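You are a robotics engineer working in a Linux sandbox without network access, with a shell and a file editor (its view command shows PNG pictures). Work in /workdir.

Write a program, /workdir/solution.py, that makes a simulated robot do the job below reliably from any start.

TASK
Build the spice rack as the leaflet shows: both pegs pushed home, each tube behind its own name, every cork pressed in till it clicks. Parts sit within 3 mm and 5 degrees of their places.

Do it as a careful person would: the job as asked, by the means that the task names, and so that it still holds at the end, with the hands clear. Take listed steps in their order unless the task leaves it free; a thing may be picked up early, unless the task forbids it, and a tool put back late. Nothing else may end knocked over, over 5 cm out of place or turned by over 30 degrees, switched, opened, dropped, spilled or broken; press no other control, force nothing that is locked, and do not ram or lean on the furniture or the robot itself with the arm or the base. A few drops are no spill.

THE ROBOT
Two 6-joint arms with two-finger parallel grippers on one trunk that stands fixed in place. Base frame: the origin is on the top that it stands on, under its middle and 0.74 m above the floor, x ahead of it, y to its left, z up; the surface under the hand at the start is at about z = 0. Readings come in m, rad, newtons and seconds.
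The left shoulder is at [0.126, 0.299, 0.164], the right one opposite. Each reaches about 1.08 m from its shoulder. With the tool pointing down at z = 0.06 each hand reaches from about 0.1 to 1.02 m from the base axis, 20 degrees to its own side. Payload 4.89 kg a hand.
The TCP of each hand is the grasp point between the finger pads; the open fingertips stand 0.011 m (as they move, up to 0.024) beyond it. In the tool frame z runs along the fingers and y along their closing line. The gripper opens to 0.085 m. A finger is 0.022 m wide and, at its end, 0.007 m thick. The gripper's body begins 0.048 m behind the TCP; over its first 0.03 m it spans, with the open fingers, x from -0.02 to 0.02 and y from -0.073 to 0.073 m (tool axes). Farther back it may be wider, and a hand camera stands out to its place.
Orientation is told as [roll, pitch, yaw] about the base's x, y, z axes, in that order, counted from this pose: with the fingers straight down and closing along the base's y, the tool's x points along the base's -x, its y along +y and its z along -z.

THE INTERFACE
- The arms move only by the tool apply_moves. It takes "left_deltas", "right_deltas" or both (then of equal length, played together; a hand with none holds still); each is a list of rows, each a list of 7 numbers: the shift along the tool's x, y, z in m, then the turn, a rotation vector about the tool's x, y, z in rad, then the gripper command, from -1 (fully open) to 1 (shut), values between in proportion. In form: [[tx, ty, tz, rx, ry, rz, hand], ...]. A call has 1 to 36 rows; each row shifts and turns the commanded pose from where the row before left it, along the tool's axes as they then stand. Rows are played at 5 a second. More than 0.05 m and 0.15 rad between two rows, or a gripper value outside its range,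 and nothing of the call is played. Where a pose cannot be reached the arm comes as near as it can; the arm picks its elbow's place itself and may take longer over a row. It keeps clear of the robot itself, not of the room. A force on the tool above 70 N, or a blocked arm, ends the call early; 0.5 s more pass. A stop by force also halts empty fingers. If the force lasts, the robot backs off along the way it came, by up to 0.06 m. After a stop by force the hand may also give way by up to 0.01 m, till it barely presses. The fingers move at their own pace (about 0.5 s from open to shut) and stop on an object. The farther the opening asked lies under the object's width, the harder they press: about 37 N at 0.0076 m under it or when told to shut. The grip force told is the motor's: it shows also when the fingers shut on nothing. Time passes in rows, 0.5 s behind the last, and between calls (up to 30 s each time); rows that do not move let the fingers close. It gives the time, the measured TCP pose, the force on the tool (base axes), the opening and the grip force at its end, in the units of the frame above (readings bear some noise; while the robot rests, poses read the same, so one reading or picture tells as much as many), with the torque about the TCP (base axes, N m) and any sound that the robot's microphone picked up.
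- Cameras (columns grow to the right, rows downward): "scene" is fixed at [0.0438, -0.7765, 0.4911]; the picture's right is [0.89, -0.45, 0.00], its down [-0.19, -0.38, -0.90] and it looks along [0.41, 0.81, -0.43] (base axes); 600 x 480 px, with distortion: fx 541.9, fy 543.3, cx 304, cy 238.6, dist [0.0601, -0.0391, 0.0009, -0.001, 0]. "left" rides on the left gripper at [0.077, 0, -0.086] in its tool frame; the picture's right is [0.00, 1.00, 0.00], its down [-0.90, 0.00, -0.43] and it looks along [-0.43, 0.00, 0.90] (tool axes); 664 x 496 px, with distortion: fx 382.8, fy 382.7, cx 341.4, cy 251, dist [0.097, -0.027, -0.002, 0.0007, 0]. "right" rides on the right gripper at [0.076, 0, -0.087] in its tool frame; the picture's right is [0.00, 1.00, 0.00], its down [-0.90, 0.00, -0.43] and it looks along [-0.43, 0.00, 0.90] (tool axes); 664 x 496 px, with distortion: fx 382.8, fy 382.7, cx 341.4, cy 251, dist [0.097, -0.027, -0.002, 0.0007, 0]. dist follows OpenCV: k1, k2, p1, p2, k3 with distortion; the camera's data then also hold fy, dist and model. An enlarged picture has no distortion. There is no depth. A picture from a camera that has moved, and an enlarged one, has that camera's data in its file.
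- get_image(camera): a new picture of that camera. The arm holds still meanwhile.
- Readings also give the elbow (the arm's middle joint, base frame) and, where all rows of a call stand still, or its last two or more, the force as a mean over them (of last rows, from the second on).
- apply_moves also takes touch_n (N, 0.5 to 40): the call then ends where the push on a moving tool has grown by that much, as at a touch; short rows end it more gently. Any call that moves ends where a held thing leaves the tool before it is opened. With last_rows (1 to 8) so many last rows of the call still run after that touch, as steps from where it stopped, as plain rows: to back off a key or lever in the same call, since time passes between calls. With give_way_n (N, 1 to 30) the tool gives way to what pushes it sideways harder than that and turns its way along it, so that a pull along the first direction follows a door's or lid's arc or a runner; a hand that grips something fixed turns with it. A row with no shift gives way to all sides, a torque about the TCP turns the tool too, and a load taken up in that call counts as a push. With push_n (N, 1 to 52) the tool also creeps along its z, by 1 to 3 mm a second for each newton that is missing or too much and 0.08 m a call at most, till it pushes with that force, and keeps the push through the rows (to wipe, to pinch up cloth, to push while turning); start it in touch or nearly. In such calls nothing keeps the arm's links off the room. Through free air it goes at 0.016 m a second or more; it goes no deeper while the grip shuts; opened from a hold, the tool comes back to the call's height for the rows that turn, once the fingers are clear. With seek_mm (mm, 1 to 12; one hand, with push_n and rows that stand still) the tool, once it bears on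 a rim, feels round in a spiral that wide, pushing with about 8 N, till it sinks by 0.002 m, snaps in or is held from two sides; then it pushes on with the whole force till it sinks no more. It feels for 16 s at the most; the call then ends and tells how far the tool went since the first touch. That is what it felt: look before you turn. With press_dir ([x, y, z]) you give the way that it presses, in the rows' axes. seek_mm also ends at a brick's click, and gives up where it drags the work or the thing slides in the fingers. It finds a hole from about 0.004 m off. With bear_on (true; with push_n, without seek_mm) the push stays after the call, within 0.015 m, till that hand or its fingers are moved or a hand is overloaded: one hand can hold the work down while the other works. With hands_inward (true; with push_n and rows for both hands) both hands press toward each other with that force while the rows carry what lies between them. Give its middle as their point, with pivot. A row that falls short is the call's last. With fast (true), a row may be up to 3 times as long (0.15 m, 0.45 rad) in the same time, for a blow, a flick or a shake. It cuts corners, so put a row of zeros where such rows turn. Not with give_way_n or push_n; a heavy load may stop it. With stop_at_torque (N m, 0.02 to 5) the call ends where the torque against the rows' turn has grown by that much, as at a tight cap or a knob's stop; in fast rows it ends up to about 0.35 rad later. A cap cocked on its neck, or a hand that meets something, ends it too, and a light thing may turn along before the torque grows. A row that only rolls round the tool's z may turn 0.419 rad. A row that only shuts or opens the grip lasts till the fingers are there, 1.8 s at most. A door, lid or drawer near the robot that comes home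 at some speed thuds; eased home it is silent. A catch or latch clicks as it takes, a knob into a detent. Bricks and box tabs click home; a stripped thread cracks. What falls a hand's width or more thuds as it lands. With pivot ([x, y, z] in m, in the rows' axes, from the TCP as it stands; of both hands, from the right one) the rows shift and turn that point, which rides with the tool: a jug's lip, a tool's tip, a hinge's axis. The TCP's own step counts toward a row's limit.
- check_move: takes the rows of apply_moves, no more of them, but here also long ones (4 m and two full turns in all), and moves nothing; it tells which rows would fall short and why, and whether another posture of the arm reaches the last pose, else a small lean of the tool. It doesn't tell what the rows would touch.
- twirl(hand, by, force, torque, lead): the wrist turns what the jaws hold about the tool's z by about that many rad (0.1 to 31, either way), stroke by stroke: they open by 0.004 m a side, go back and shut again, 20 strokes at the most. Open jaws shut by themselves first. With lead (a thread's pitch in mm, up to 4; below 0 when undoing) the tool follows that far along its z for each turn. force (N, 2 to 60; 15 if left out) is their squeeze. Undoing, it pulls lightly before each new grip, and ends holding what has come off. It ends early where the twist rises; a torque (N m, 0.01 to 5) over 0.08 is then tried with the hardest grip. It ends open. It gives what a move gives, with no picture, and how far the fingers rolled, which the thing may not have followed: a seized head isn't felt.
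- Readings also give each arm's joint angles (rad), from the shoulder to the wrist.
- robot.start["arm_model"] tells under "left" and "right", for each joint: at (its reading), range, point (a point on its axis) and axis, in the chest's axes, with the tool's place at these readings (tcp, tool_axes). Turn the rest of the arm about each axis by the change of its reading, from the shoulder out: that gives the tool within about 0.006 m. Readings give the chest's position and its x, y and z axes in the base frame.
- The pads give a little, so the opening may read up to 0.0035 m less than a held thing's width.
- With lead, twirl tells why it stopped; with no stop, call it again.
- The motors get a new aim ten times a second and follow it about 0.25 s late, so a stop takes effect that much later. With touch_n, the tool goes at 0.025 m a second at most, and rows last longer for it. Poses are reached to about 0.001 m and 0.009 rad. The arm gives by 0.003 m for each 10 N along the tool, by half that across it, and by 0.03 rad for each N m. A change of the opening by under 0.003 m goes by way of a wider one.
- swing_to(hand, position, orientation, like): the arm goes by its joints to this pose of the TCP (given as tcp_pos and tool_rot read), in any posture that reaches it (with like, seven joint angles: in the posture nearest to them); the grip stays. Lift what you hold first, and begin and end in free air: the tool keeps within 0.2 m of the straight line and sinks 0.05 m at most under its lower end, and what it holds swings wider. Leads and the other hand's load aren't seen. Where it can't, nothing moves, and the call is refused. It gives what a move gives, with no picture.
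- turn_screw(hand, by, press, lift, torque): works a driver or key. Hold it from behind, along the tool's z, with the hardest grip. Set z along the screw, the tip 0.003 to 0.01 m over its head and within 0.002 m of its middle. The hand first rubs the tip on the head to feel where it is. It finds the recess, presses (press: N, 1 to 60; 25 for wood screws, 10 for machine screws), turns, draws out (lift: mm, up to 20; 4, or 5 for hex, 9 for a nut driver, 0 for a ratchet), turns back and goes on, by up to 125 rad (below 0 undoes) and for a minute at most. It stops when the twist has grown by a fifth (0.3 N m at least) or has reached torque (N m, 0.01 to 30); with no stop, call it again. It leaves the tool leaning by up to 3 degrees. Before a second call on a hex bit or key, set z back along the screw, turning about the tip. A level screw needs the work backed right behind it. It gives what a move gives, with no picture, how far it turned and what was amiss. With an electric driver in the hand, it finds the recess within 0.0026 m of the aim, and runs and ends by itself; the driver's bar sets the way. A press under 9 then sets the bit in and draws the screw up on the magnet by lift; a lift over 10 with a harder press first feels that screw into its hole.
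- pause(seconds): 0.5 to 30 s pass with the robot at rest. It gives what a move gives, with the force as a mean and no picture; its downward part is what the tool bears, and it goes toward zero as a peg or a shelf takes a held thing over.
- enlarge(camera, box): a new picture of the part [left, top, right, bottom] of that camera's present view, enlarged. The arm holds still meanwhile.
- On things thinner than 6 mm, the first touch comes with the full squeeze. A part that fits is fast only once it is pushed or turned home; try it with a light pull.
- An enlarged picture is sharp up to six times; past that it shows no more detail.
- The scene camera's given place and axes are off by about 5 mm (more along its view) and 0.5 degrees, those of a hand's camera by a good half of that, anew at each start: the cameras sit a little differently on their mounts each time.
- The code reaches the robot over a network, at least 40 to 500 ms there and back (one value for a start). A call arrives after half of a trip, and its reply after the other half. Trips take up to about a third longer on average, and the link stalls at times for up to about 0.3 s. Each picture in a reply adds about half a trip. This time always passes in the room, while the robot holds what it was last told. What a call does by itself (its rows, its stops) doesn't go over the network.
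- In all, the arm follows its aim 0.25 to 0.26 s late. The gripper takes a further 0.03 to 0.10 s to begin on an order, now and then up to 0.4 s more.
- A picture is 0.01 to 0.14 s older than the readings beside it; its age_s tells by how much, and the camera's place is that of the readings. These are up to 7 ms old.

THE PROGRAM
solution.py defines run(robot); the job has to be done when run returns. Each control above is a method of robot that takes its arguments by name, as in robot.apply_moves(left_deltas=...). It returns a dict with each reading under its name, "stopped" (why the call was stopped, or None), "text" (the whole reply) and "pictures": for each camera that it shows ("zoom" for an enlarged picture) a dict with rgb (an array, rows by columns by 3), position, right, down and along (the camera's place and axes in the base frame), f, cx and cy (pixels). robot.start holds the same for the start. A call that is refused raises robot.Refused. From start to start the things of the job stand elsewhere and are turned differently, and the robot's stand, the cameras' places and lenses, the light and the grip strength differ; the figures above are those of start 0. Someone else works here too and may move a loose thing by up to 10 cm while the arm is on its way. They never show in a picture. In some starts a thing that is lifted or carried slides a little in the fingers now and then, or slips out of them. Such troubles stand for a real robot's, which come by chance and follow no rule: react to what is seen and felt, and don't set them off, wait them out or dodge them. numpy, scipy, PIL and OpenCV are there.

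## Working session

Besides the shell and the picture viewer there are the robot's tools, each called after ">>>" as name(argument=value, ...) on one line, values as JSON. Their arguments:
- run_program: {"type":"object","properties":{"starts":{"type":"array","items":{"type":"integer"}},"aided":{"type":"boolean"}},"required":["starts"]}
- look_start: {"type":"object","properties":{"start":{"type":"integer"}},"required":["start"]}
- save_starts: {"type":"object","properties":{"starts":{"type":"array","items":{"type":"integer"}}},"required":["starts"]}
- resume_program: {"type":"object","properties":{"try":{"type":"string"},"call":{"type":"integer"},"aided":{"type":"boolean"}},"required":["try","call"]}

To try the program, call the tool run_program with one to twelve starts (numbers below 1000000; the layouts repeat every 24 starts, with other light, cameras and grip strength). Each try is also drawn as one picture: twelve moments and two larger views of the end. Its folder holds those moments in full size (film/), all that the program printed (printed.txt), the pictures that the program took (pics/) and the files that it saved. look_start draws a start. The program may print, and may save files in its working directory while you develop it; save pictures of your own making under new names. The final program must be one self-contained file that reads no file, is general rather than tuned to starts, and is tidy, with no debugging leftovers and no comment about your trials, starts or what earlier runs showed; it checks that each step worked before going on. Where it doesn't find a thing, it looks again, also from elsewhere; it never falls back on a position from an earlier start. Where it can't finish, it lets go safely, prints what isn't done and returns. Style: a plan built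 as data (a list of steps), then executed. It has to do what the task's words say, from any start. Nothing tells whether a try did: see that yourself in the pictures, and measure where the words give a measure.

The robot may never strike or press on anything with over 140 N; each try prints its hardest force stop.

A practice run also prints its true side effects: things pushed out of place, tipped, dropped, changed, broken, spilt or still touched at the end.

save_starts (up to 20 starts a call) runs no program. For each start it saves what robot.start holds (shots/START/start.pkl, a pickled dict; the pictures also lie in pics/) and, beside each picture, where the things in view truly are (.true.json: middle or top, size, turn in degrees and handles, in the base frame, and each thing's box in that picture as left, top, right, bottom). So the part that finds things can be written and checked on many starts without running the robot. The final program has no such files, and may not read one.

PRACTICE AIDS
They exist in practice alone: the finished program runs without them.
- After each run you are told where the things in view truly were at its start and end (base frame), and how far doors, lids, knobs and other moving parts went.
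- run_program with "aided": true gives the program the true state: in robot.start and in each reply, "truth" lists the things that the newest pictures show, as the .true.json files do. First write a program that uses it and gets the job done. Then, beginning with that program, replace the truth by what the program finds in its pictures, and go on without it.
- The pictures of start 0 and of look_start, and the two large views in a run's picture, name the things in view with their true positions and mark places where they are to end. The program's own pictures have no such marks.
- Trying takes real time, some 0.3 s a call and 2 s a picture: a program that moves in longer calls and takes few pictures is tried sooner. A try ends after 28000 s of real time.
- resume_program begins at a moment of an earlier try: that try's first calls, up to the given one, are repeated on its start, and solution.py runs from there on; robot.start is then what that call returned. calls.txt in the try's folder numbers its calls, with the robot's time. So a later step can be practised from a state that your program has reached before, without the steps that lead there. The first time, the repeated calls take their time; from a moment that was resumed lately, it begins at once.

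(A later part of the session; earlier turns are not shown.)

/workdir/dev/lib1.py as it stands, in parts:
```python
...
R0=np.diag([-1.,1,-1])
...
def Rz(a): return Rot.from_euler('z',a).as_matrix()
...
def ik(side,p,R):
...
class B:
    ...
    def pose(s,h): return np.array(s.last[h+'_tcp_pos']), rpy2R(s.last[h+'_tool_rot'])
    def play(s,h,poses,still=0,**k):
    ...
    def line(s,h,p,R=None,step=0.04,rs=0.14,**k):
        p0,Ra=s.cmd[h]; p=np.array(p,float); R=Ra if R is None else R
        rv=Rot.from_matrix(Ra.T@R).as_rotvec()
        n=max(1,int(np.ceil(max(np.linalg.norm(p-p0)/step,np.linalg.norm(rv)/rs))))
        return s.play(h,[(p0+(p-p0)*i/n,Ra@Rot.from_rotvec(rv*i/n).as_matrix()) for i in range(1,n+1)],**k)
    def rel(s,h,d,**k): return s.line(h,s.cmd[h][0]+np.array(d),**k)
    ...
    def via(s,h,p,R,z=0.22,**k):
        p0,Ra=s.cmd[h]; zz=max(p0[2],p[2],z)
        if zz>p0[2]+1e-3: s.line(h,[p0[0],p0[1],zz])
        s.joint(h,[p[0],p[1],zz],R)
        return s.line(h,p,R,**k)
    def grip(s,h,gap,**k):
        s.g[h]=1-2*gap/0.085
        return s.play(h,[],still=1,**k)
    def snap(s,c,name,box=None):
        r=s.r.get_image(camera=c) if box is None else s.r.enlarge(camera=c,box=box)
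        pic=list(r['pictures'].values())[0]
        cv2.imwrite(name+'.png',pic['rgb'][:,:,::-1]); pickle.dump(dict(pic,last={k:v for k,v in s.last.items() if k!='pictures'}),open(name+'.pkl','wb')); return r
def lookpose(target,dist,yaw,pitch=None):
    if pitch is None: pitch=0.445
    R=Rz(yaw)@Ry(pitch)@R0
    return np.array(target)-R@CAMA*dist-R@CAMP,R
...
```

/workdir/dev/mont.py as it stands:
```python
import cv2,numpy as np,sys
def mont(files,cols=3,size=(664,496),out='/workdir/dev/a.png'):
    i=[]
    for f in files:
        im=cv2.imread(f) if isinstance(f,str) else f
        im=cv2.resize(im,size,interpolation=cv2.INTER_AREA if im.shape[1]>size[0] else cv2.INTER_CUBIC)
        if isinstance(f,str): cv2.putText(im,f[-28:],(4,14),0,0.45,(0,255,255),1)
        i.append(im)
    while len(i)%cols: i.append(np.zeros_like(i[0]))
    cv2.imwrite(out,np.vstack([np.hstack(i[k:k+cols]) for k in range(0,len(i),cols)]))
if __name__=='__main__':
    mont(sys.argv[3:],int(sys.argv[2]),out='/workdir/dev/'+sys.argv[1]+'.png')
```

View /workdir/dev/a.png

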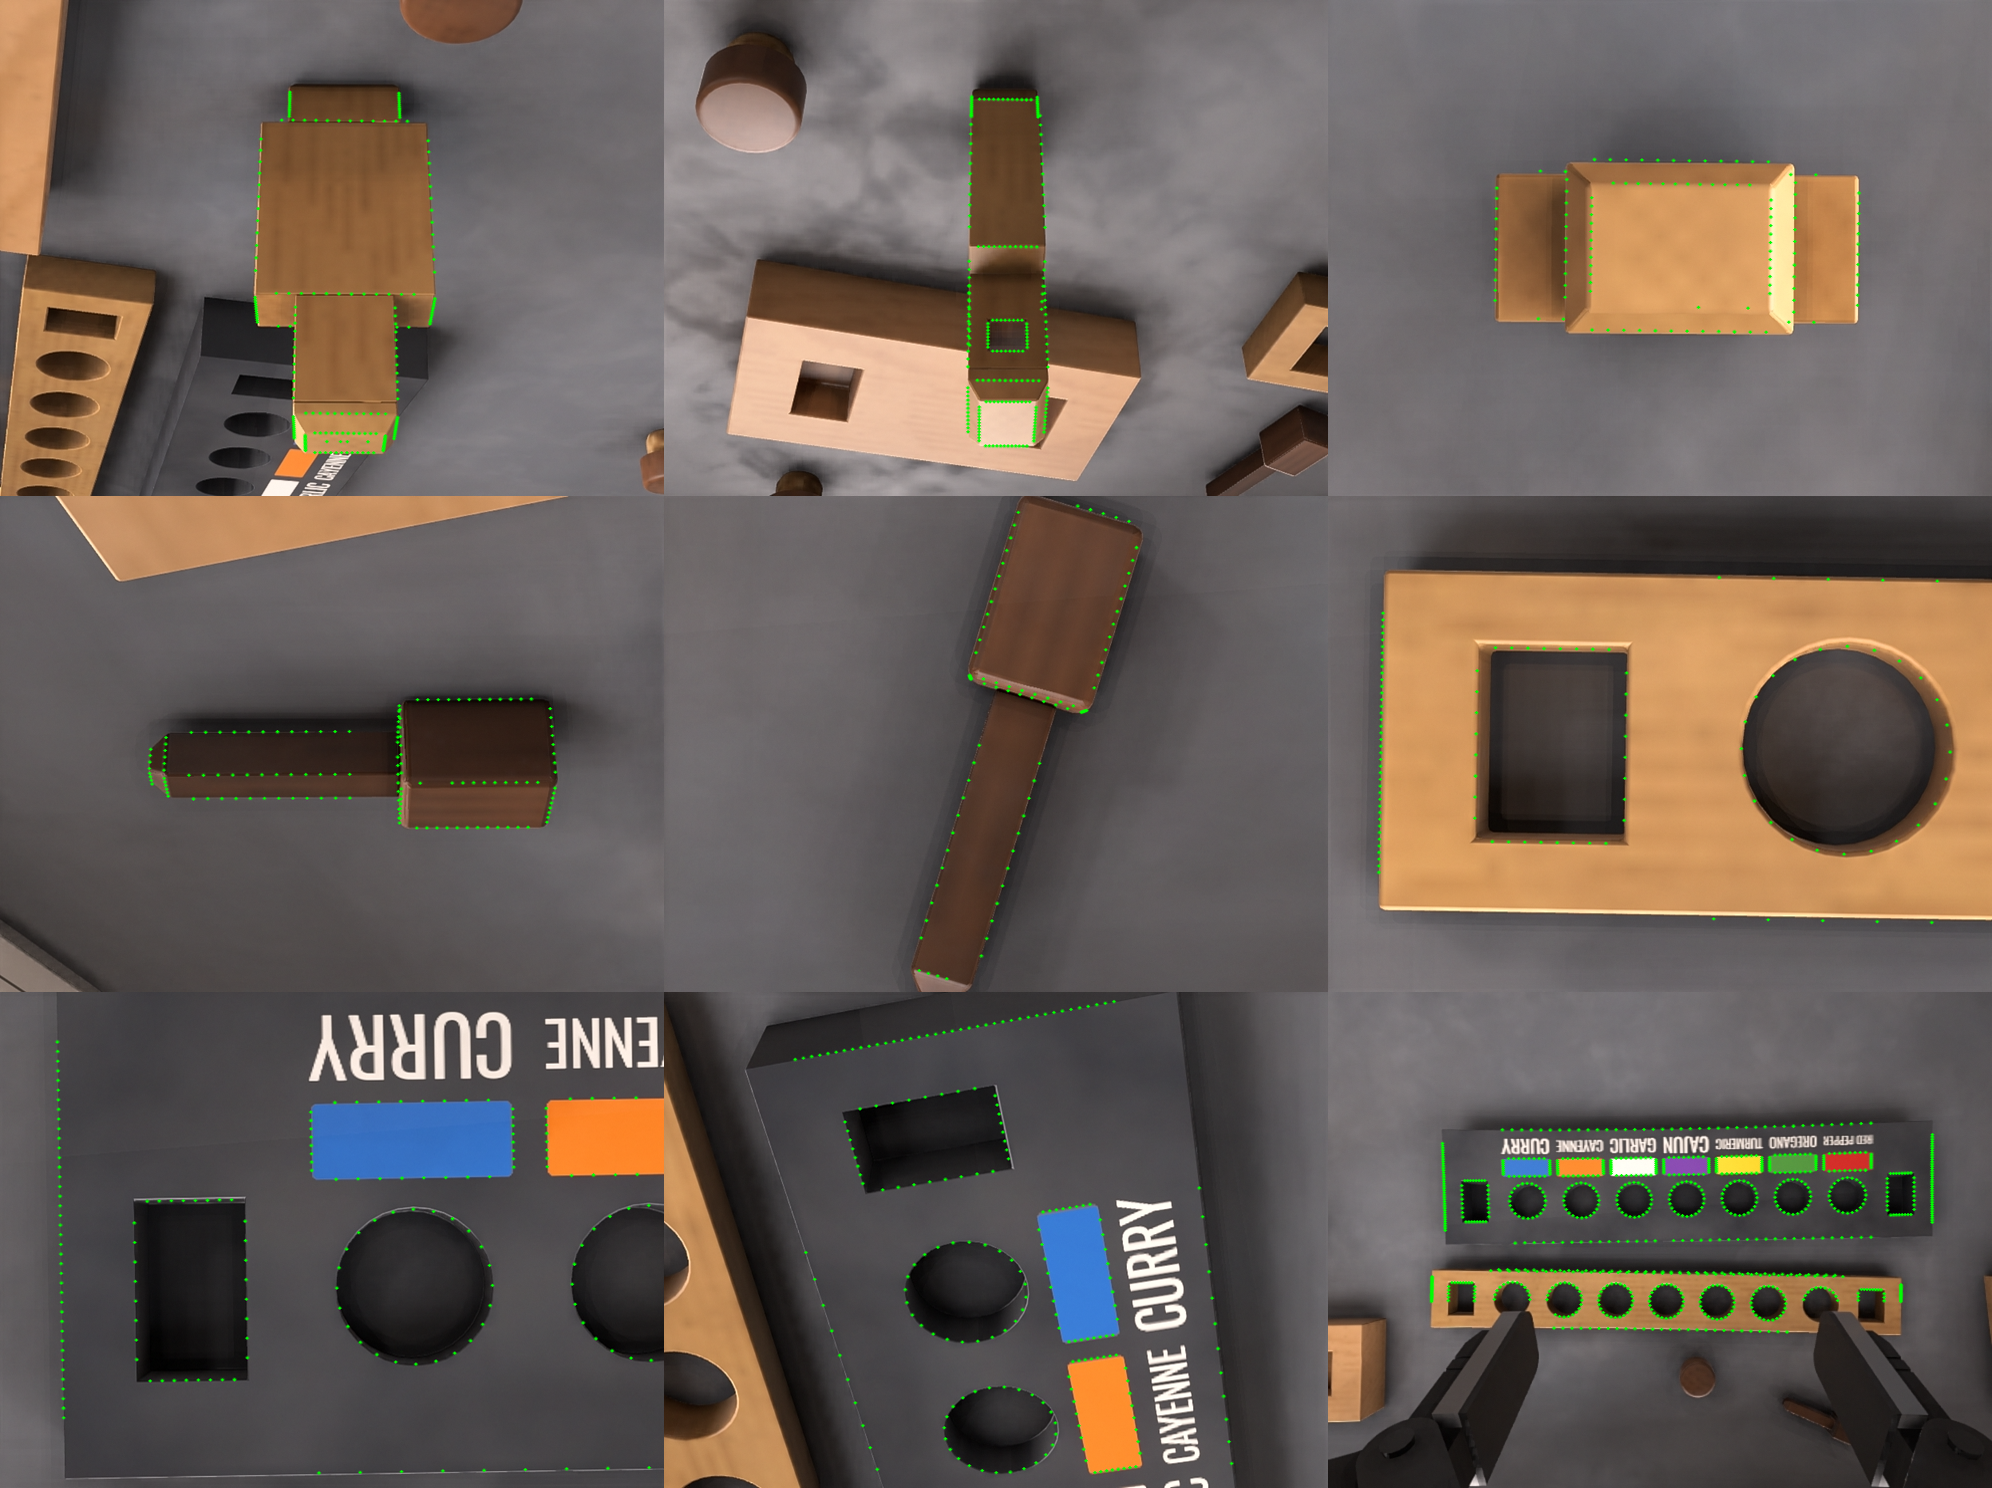

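```bash
cd /workdir; cat >> dev/lib1.py <<'E'
def servo(b,h,p,R,n=5,gain=1.0,tol=0.0002,rtol=0.002):
    for i in range(n):
        pm,Rm=b.pose(h); e=p-pm; er=Rot.from_matrix(R@Rm.T).as_rotvec()
        q=np.delete(b.last[h+'_joint angles'],2)
        print('   servo',np.round(e*1000,1),np.round(er*1000),'qcmd-q',np.round((ik(h,*b.cmd[h])-ik(h,pm,Rm))*1000,1))
        if np.linalg.norm(e)<tol and np.linalg.norm(er)<rtol: break
        v=b.v;b.v=False
        b.play(h,[(b.cmd[h][0]+gain*e,Rot.from_rotvec(gain*er).as_matrix()@b.cmd[h][1])],still=1); b.v=v
E
cat dev/lib1.py > solution.py; cat >> solution.py <<'E'
def run(robot):
    b=B(robot)
    h='right'
    for p,y in (([0.35,-0.1,0.25],0),([0.3,0.15,0.2],1.5)):
        R=Rz(y)@R0;p=np.array(p)
        b.via(h,p,R); 
        for i in range(3): b.play(h,[],still=1)
        servo(b,h,p,R,8)
        for k in range(4):
            b.rel(h,[0,0,-0.005]); p=p-[0,0,0.005]; servo(b,h,p,R,1,gain=0)
        servo(b,h,p,R,6)
    b.via(h,[0.35,0.05,0.3],Rz(np.pi/2+0.0)@R0,still=3)
    p,R=lookpose([0.35,0.05,0.36],0.35,-np.pi/2,-1.0)
    print(ik('left',p,R))
    b.via('left',p,R,still=3)
    b.snap('left','g_open'); b.snap('right','own_open')
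    b.grip(h,0.03); b.snap('left','g_30'); b.snap('right','own_30')
    b.line(h,[0.35,0.05,0.3],Rz(0)@R0,still=3); b.snap('left','g_30b')
    b.grip(h,0.0); b.snap('left','g_0b'); b.snap('right','own_0')
E
```

```text
(no output)
```

>>> run_program(starts=[0], aided=true)

```text
start 0: the program ran to its end; ended at 88 s after 70 calls; force stops 0; side effects: none; picture: runs/008_start0/film.png
truly, at the start (base frame, m): slate plinth middle [0.29, 0.102, 0.012], turned -89.0 degrees; oak upright middle [0.318, -0.203, 0.051], turned 105.0 degrees; walnut peg middle [0.472, 0.208, 0.008], turned 157.0 degrees; oak upright middle [0.305, -0.389, 0.051], turned -29.0 degrees; walnut peg middle [0.459, -0.06, 0.008], turned -107.0 degrees; oak rail middle [0.38, 0.086, 0.007], turned -91.0 degrees; red pepper tube middle [0.376, 0.415, 0.073], turned -84.0 degrees; oregano tube middle [0.431, 0.447, 0.073], turned -84.0 degrees; turmeric tube middle [0.371, 0.469, 0.073], turned -84.0 degrees; cajun tube middle [0.426, 0.501, 0.073], turned -84.0 degrees; garlic tube middle [0.365, 0.522, 0.073], turned -84.0 degrees; cayenne tube middle [0.381, 0.361, 0.073], turned -84.0 degrees; curry tube middle [0.436, 0.394, 0.073], turned -84.0 degrees; cork stopper middle [0.438, 0.11, 0.013], turned 73.0 degrees; cork stopper middle [0.531, -0.232, 0.013], turned 41.0 degrees; cork stopper middle [0.31, -0.273, 0.013], turned -142.0 degrees
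truly, at the end (base frame, m): slate plinth middle [0.29, 0.102, 0.012], turned -89.0 degrees; oak upright middle [0.318, -0.203, 0.051], turned 105.0 degrees; walnut peg middle [0.472, 0.208, 0.008], turned 157.0 degrees; oak upright middle [0.305, -0.389, 0.051], turned -29.0 degrees; walnut peg middle [0.459, -0.06, 0.008], turned -107.0 degrees; oak rail middle [0.38, 0.086, 0.007], turned -91.0 degrees; red pepper tube middle [0.376, 0.415, 0.073], turned -84.0 degrees; oregano tube middle [0.431, 0.447, 0.073], turned -84.0 degrees; turmeric tube middle [0.371, 0.469, 0.073], turned -84.0 degrees; cajun tube middle [0.426, 0.501, 0.073], turned -84.0 degrees; garlic tube middle [0.365, 0.522, 0.073], turned -84.0 degrees; cayenne tube middle [0.381, 0.361, 0.073], turned -84.0 degrees; curry tube middle [0.436, 0.394, 0.073], turned -84.0 degrees; cork stopper middle [0.438, 0.11, 0.013], turned 73.0 degrees; cork stopper middle [0.531, -0.232, 0.013], turned 41.0 degrees; cork stopper middle [0.31, -0.273, 0.013], turned -142.0 degrees
  0.  -0.2] [0. 0. 0.] F [1.1, -0.2, 0.4] M [-0.01, -0.02, 0.03] gap 0.0852 0.0 t 50.4 None []
   servo [-1.   0.5 -0.2] [0. 0. 1.] qcmd-q [ 0.5 -0.5  0.2 -0.4  0.   0.5]
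right [0.3006 0.1495 0.1904] err [ 0.4  0.1 -0.9] [0. 0. 0.] F [0.6, -0.2, 0.9] M [-0.01, 0.0, 0.01] gap 0.0852 0.1 t 52.7 None []
   servo [-1.   0.4  0.5] [0. 0. 1.] qcmd-q [ 0.4 -1.3 -0.7 -2.   0.   0.4]
right [0.3006 0.1495 0.1854] err [ 0.3  0.2 -0.6] [0. 0. 0.] F [-0.8, 0.1, 0.1] M [0.02, 0.0, 0.0] gap 0.0852 0.0 t 54.9 None []
   servo [-0.9  0.3  0.2] [0. 0. 1.] qcmd-q [ 0.2 -1.2 -0.  -1.2  0.   0.2]
right [0.3006 0.1495 0.1804] err [ 0.2 -0.1 -1.2] [0. 0. 0.] F [-0.6, 0.0, -0.1] M [0.0, 0.03, 0.01] gap 0.0852 0.1 t 57.2 None []
   servo [-0.8  0.6  0.8] [0. 0. 1.] qcmd-q [ 0.4 -1.  -1.9 -2.9  0.   0.4]
   servo [-0.9  0.5  0.7] [0. 0. 1.] qcmd-q [ 0.4 -1.2 -1.3 -2.6  0.   0.4]
   servo [ 0.  -0.2 -0.4] [0. 0. 1.] qcmd-q [ 0.2 -1.3 -0.2 -1.4  0.  -0.8]
   servo [ 0.  -0.1 -0.3] [0. 0. 1.] qcmd-q [ 0.1 -1.2  0.6 -0.6  0.  -1.9]
   servo [ 0.  -0.1 -0.3] [0. 0. 1.] qcmd-q [ 0.  -1.2  1.3  0.2  0.  -3. ]
   servo [ 0.  -0.2 -0.3] [0. 0. 1.] qcmd-q [-0.2 -1.3  2.4  1.1  0.  -4.2]
   servo [ 0.  -0.1  0.2] [ 0.  0. -8.] qcmd-q [-0.3 -1.7  2.4  0.7  0.   3.7]
right [0.2997 0.1493 0.3   ] err [-0.4 -2.7  0.4] [ 2. -2.  3.] F [-1.0, 0.5, -0.5] M [-0.03, -0.04, 0.02] gap 0.0852 0.0 t 67.3 None []
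right [0.35 0.05 0.3 ] err [-0.9 -2.5 -0.2] [ 7. -4.  2.] F [0.1, -0.2, 0.2] M [-0.02, 0.02, 0.05] gap 0.0852 0.1 t 68.7 None []
right [0.35 0.05 0.3 ] err [-0.9 -2.1  0. ] [ 2. -5.  2.] F [-0.2, 0.3, -0.3] M [0.01, -0.01, 0.02] gap 0.0852 0.0 t 70.3 None []
[-0.69334133 -0.46154906  1.83123708  0.58661735  0.86690662 -2.56507157]
left [0.4001 0.4521 0.4215] err [-1.5  0.4  0.6] [ 2. -2.  0.] F [-0.1, 0.1, -0.1] M [-0.01, -0.01, 0.02] gap 0.085 0.1 t 72.0 None []
left [0.35   0.2831 0.4215] err [ 0.3 -0.2  0.7] [-0. -2.  2.] F [0.3, 0.5, -0.1] M [0.06, 0.05, 0.01] gap 0.085 0.1 t 76.0 None []
left [0.35   0.2831 0.4215] err [ 0.5 -0.1  0.3] [0. 0. 2.] F [0.0, -0.4, 0.5] M [0.02, -0.01, 0.01] gap 0.085 0.1 t 77.6 None []
right [0.35 0.05 0.3 ] err [-1.  -2.2  0. ] [ 2. -5.  2.] F [-0.3, 1.3, 0.3] M [-0.01, -0.02, 0.01] gap 0.0302 0.0 t 80.6 None []
right [0.35 0.05 0.3 ] err [-0.3 -0.1 -0.2] [ 0. -5.  2.] F [-0.2, 0.8, -0.1] M [0.04, 0.03, 0.02] gap 0.0302 0.2 t 85.5 None []
right [0.35 0.05 0.3 ] err [-0.4 -0.1 -0.1] [ 0. -5.  2.] F [0.6, -0.6, 0.5] M [0.02, 0.01, 0.0] gap 0.0 30.0 t 87.2 None []
```

```bash
cd /workdir/runs/008_start0; cat printed.txt | sed 's/F \[.*gap/gap/'; python3 ../../dev/mont.py a 3 g_open.png g_30.png g_30b.png g_0b.png own_30.png own_0.png
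```

```text
right [ 0.35   -0.1     0.3182] err [-1.6 -1.2 -1.2] [ 2. -5.  0.] gap 0.0852 0.0 t 1.7 None []
right [ 0.35 -0.1   0.25] err [-0.9 -1.6 -0.8] [0. 0. 0.] gap 0.0852 0.0 t 2.9 None []
right [ 0.35 -0.1   0.25] err [-1.  -1.6 -0.5] [ 0. -2.  0.] gap 0.0852 0.1 t 4.0 None []
right [ 0.35 -0.1   0.25] err [-1.  -1.6 -0.5] [0. 0. 0.] gap 0.0852 0.0 t 5.0 None []
right [ 0.35 -0.1   0.25] err [-1.  -1.6 -0.5] [0. 0. 0.] gap 0.0852 0.1 t 6.0 None []
   servo [1.  1.6 0.5] [0. 0. 0.] qcmd-q [ 2.2  4.6 -5.  -0.5  0.   2.2]
   servo [ 0.1 -0.3  0.4] [0. 0. 0.] qcmd-q [ 1.4  3.9 -5.6 -1.6  0.   1.4]
   servo [-0.1  0.  -0.4] [0. 2. 0.] qcmd-q [ 1.   4.7 -5.6 -2.6 -1.   1. ]
   servo [-0.3 -1.1 -0.3] [0. 0. 0.] qcmd-q [-1.   2.2 -2.8 -2.3 -1.  -1. ]
   servo [-0.4  1.  -0.3] [0. 2. 0.] qcmd-q [ 1.   4.4 -4.2 -3.3 -2.   1. ]
   servo [-0.1 -0.3 -0.3] [0. 0. 0.] qcmd-q [ 0.5  3.8 -3.  -2.6 -2.   0.5]
   servo [-0.1 -0.3 -0.4] [0. 0. 0.] qcmd-q [-0.   3.3 -1.5 -1.7 -2.  -0. ]
   servo [ 0.9 -1.   0.7] [0. 0. 0.] qcmd-q [-3.2  2.5 -2.7 -3.7 -2.  -3.2]
right [ 0.351  -0.1004  0.2449] err [-0.4  0.   0. ] [ 0. -4.  0.] gap 0.0852 0.0 t 16.9 None []
   servo [-0.6  0.4  0.1] [0. 0. 0.] qcmd-q [-1.6  2.2 -2.7 -4.  -2.  -1.6]
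right [ 0.351  -0.1004  0.2399] err [-0.5  0.2  0.4] [ 0. -4.  0.] gap 0.0852 0.0 t 19.2 None []
   servo [-0.5  0.2 -0.3] [0. 0. 0.] qcmd-q [-2.2  2.2 -1.7 -2.9 -2.  -2.2]
right [ 0.351  -0.1004  0.2349] err [-0.2  0.6 -0.3] [ 0. -4.  0.] gap 0.0852 0.0 t 21.4 None []
   servo [-0.8 -0.2  0.4] [0. 0. 0.] qcmd-q [-2.7  0.4 -2.1 -5.1 -2.  -2.7]
right [ 0.351  -0.1004  0.2299] err [ 0.   0.7 -0.1] [ 0. -6.  0.] gap 0.0852 0.1 t 23.7 None []
   servo [-1.  -0.3  0.2] [0. 2. 0.] qcmd-q [-3.2  0.7 -2.3 -6.7 -3.  -3.2]
   servo [-0.9 -0.2  0.2] [0. 0. 0.] qcmd-q [-2.6  0.4 -1.5 -4.6 -2.  -2.6]
   servo [0.5 0.1 0.5] [0. 2. 0.] qcmd-q [-3.5  1.8 -4.5 -7.9 -3.  -3.5]
   servo [0.5 0.1 0.5] [0. 0. 0.] qcmd-q [-3.9  2.5 -6.4 -9.1 -3.  -3.9]
   servo [-0.4  0.7 -0.7] [0. 0. 0.] qcmd-q [-1.9  3.7 -5.5 -7.  -3.  -2. ]
   servo [ 0.6  0.1 -0.8] [0. 2. 0.] qcmd-q [-3.1  6.3 -6.  -6.6 -4.  -3.1]
   servo [-1.  -0.2  0.3] [-3. -7.  0.] qcmd-q [ 1.3  2.7 -2.6 -2.3  2.1  1.3]
right [0.3    0.15   0.2299] err [-0.5  2.2 -0.9] [-1. -2. -1.] gap 0.0852 0.1 t 35.3 None []
right [0.3  0.15 0.2 ] err [-0.1  0.4 -0.1] [ 0.  0. -1.] gap 0.0852 0.1 t 36.4 None []
right [0.3  0.15 0.2 ] err [-0.2  0.2  0. ] [ 0.  0. -1.] gap 0.0852 0.1 t 37.4 None []
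right [0.3  0.15 0.2 ] err [-0.2  0.2  0. ] [ 0.  0. -1.] gap 0.0852 0.1 t 38.5 None []
right [0.3  0.15 0.2 ] err [-0.2  0.2  0. ] [ 0.  0. -1.] gap 0.0852 0.0 t 39.5 None []
   servo [ 0.2 -0.2  0. ] [0. 0. 1.] qcmd-q [-0.5 -0.2  0.3  0.1  0.  -1.5]
   servo [ 0.2 -0.2  0. ] [0. 0. 1.] qcmd-q [-0.9 -0.5  0.7  0.2  0.  -2.9]
   servo [ 0.2 -0.2  0. ] [0. 0. 1.] qcmd-q [-1.4 -0.7  1.   0.3  0.  -4.4]
   servo [-0.2  0.9  1. ] [0. 0. 1.] qcmd-q [-0.3  0.2 -3.  -2.8  0.  -4.3]
   servo [ 0.1 -0.5  0.2] [0. 0. 1.] qcmd-q [-0.9 -0.9 -2.  -2.9  0.  -5.9]
   servo [-0.9 -0.4 -1. ] [ 0.  0. -8.] qcmd-q [-0.  -1.8  1.9  0.1  0.   3. ]
   servo [0.5 0.1 0.1] [0. 0. 1.] qcmd-q [-0.6 -1.2  0.8 -0.4  0.   1.4]
   servo [0.5 0.  0.1] [0. 0. 1.] qcmd-q [-1.3 -0.8  0.  -0.8  0.  -0.3]
right [0.3006 0.1495 0.1954] err [ 0.4  0.  -0.2] [0. 0. 0.] gap 0.0852 0.0 t 50.4 None []
   servo [-1.   0.5 -0.2] [0. 0. 1.] qcmd-q [ 0.5 -0.5  0.2 -0.4  0.   0.5]
right [0.3006 0.1495 0.1904] err [ 0.4  0.1 -0.9] [0. 0. 0.] gap 0.0852 0.1 t 52.7 None []
   servo [-1.   0.4  0.5] [0. 0. 1.] qcmd-q [ 0.4 -1.3 -0.7 -2.   0.   0.4]
right [0.3006 0.1495 0.1854] err [ 0.3  0.2 -0.6] [0. 0. 0.] gap 0.0852 0.0 t 54.9 None []
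   servo [-0.9  0.3  0.2] [0. 0. 1.] qcmd-q [ 0.2 -1.2 -0.  -1.2  0.   0.2]
right [0.3006 0.1495 0.1804] err [ 0.2 -0.1 -1.2] [0. 0. 0.] gap 0.0852 0.1 t 57.2 None []
   servo [-0.8  0.6  0.8] [0. 0. 1.] qcmd-q [ 0.4 -1.  -1.9 -2.9  0.   0.4]
   servo [-0.9  0.5  0.7] [0. 0. 1.] qcmd-q [ 0.4 -1.2 -1.3 -2.6  0.   0.4]
   servo [ 0.  -0.2 -0.4] [0. 0. 1.] qcmd-q [ 0.2 -1.3 -0.2 -1.4  0.  -0.8]
   servo [ 0.  -0.1 -0.3] [0. 0. 1.] qcmd-q [ 0.1 -1.2  0.6 -0.6  0.  -1.9]
   servo [ 0.  -0.1 -0.3] [0. 0. 1.] qcmd-q [ 0.  -1.2  1.3  0.2  0.  -3. ]
   servo [ 0.  -0.2 -0.3] [0. 0. 1.] qcmd-q [-0.2 -1.3  2.4  1.1  0.  -4.2]
   servo [ 0.  -0.1  0.2] [ 0.  0. -8.] qcmd-q [-0.3 -1.7  2.4  0.7  0.   3.7]
right [0.2997 0.1493 0.3   ] err [-0.4 -2.7  0.4] [ 2. -2.  3.] gap 0.0852 0.0 t 67.3 None []
right [0.35 0.05 0.3 ] err [-0.9 -2.5 -0.2] [ 7. -4.  2.] gap 0.0852 0.1 t 68.7 None []
right [0.35 0.05 0.3 ] err [-0.9 -2.1  0. ] [ 2. -5.  2.] gap 0.0852 0.0 t 70.3 None []
[-0.69334133 -0.46154906  1.83123708  0.58661735  0.86690662 -2.56507157]
left [0.4001 0.4521 0.4215] err [-1.5  0.4  0.6] [ 2. -2.  0.] gap 0.085 0.1 t 72.0 None []
left [0.35   0.2831 0.4215] err [ 0.3 -0.2  0.7] [-0. -2.  2.] gap 0.085 0.1 t 76.0 None []
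left [0.35   0.2831 0.4215] err [ 0.5 -0.1  0.3] [0. 0. 2.] gap 0.085 0.1 t 77.6 None []
right [0.35 0.05 0.3 ] err [-1.  -2.2  0. ] [ 2. -5.  2.] gap 0.0302 0.0 t 80.6 None []
right [0.35 0.05 0.3 ] err [-0.3 -0.1 -0.2] [ 0. -5.  2.] gap 0.0302 0.2 t 85.5 None []
right [0.35 0.05 0.3 ] err [-0.4 -0.1 -0.1] [ 0. -5.  2.] gap 0.0 30.0 t 87.2 None []
```

View /workdir/dev/a.png

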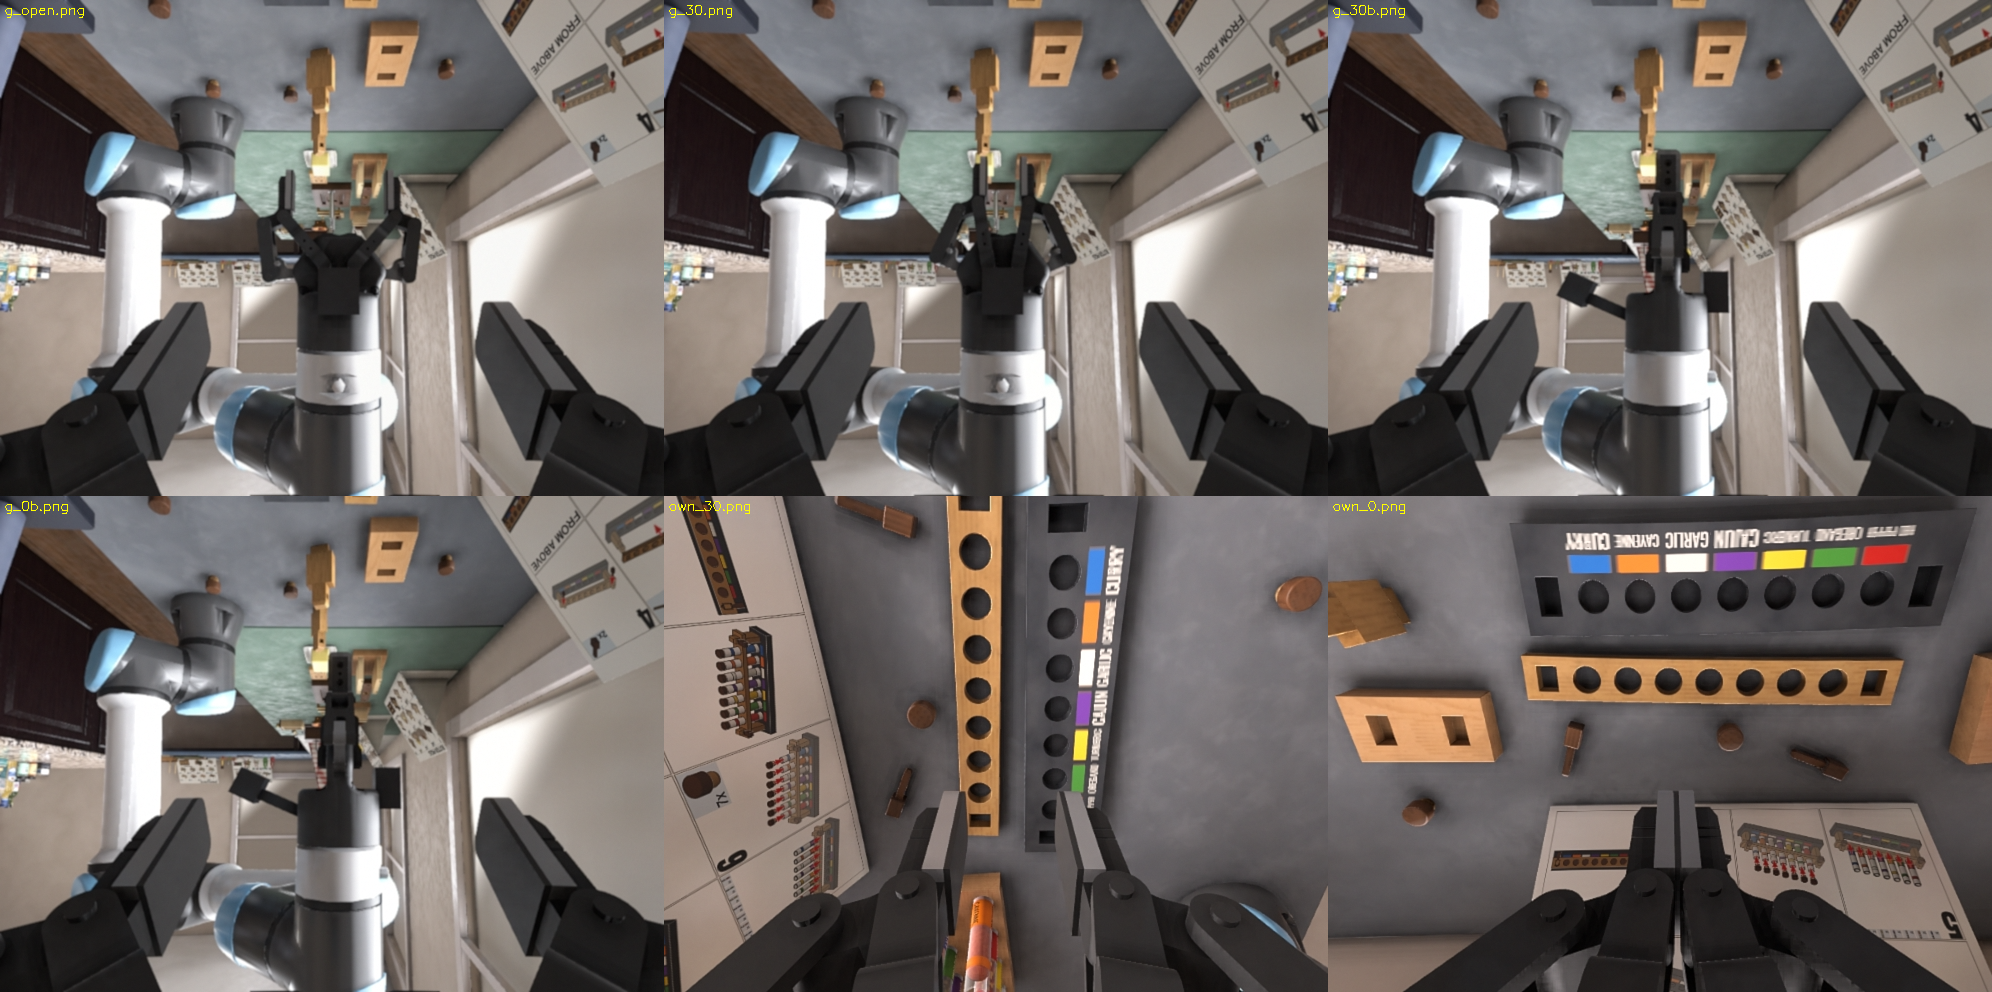

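```bash
cd /workdir; cat dev/lib1.py > solution.py; cat >> solution.py <<'E'
def run(robot):
    b=B(robot)
    h='right'; log=[]
    def rec(tag):
        log.append((tag,b.cmd[h],b.pose(h),np.delete(b.last[h+'_joint angles'],2),b.last['time_s']))
    R=Rz(0.7)@R0;p=np.array([0.33,0.0,0.2])
    b.via(h,p,R); b.v=False; rec('s')
    for ax in range(3):
        for s in [1]*12+[-1]*12:
            b.rel(h,np.eye(3)[ax]*0.0003*s); rec(ax)
    for ax in (2,0):
        for s in [1]*10+[-1]*10:
            b.line(h,b.cmd[h][0],Rot.from_rotvec(np.eye(3)[ax]*0.002*s).as_matrix()@b.cmd[h][1]); rec(3+ax)
    for k in range(8):
        b.rel(h,[0,0,0.02]); rec('up'); b.rel(h,[0,0,-0.02],step=0.02 if k<4 else 0.003); rec('dn')
        b.last=robot.pause(seconds=2); rec('p')
    pickle.dump(log,open('log.pkl','wb'))
E
```

```text
(no output)
```

>>> run_program(starts=[0], aided=true)

```text
start 0: the program ran to its end; ended at 164 s after 138 calls; force stops 0; side effects: none; picture: runs/009_start0/film.png
truly, at the start (base frame, m): slate plinth middle [0.29, 0.102, 0.012], turned -89.0 degrees; oak upright middle [0.318, -0.203, 0.051], turned 105.0 degrees; walnut peg middle [0.472, 0.208, 0.008], turned 157.0 degrees; oak upright middle [0.305, -0.389, 0.051], turned -29.0 degrees; walnut peg middle [0.459, -0.06, 0.008], turned -107.0 degrees; oak rail middle [0.38, 0.086, 0.007], turned -91.0 degrees; red pepper tube middle [0.376, 0.415, 0.073], turned -84.0 degrees; oregano tube middle [0.431, 0.447, 0.073], turned -84.0 degrees; turmeric tube middle [0.371, 0.469, 0.073], turned -84.0 degrees; cajun tube middle [0.426, 0.501, 0.073], turned -84.0 degrees; garlic tube middle [0.365, 0.522, 0.073], turned -84.0 degrees; cayenne tube middle [0.381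, 0.361, 0.073], turned -84.0 degrees; curry tube middle [0.436, 0.394, 0.073], turned -84.0 degrees; cork stopper middle [0.438, 0.11, 0.013], turned 73.0 degrees; cork stopper middle [0.531, -0.232, 0.013], turned 41.0 degrees; cork stopper middle [0.31, -0.273, 0.013], turned -142.0 degrees
truly, at the end (base frame, m): slate plinth middle [0.29, 0.102, 0.012], turned -89.0 degrees; oak upright middle [0.318, -0.203, 0.051], turned 105.0 degrees; walnut peg middle [0.472, 0.208, 0.008], turned 157.0 degrees; oak upright middle [0.305, -0.389, 0.051], turned -29.0 degrees; walnut peg middle [0.459, -0.06, 0.008], turned -107.0 degrees; oak rail middle [0.38, 0.086, 0.007], turned -91.0 degrees; red pepper tube middle [0.376, 0.415, 0.073], turned -84.0 degrees; oregano tube middle [0.431, 0.447, 0.073], turned -84.0 degrees; turmeric tube middle [0.371, 0.469, 0.073], turned -84.0 degrees; cajun tube middle [0.426, 0.501, 0.073], turned -84.0 degrees; garlic tube middle [0.365, 0.522, 0.073], turned -84.0 degrees; cayenne tube middle [0.381, 0.361, 0.073], turned -84.0 degrees; curry tube middle [0.436, 0.394, 0.073], turned -84.0 degrees; cork stopper middle [0.438, 0.11, 0.013], turned 73.0 degrees; cork stopper middle [0.531, -0.232, 0.013], turned 41.0 degrees; cork stopper middle [0.31, -0.273, 0.013], turned -142.0 degrees
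right [ 0.33   -0.      0.3182] err [-1.6 -1.6  0.3] [ 3. -4.  3.] F [0.8, -0.8, 0.6] M [0.0, 0.03, -0.02] gap 0.0852 0.0 t 2.1 None []
right [0.33 0.   0.2 ] err [-0.4 -1.2 -1.4] [ 4. -2.  0.] F [-0.2, 0.4, -0.4] M [-0.01, 0.02, 0.02] gap 0.0852 0.0 t 3.5 None []
```

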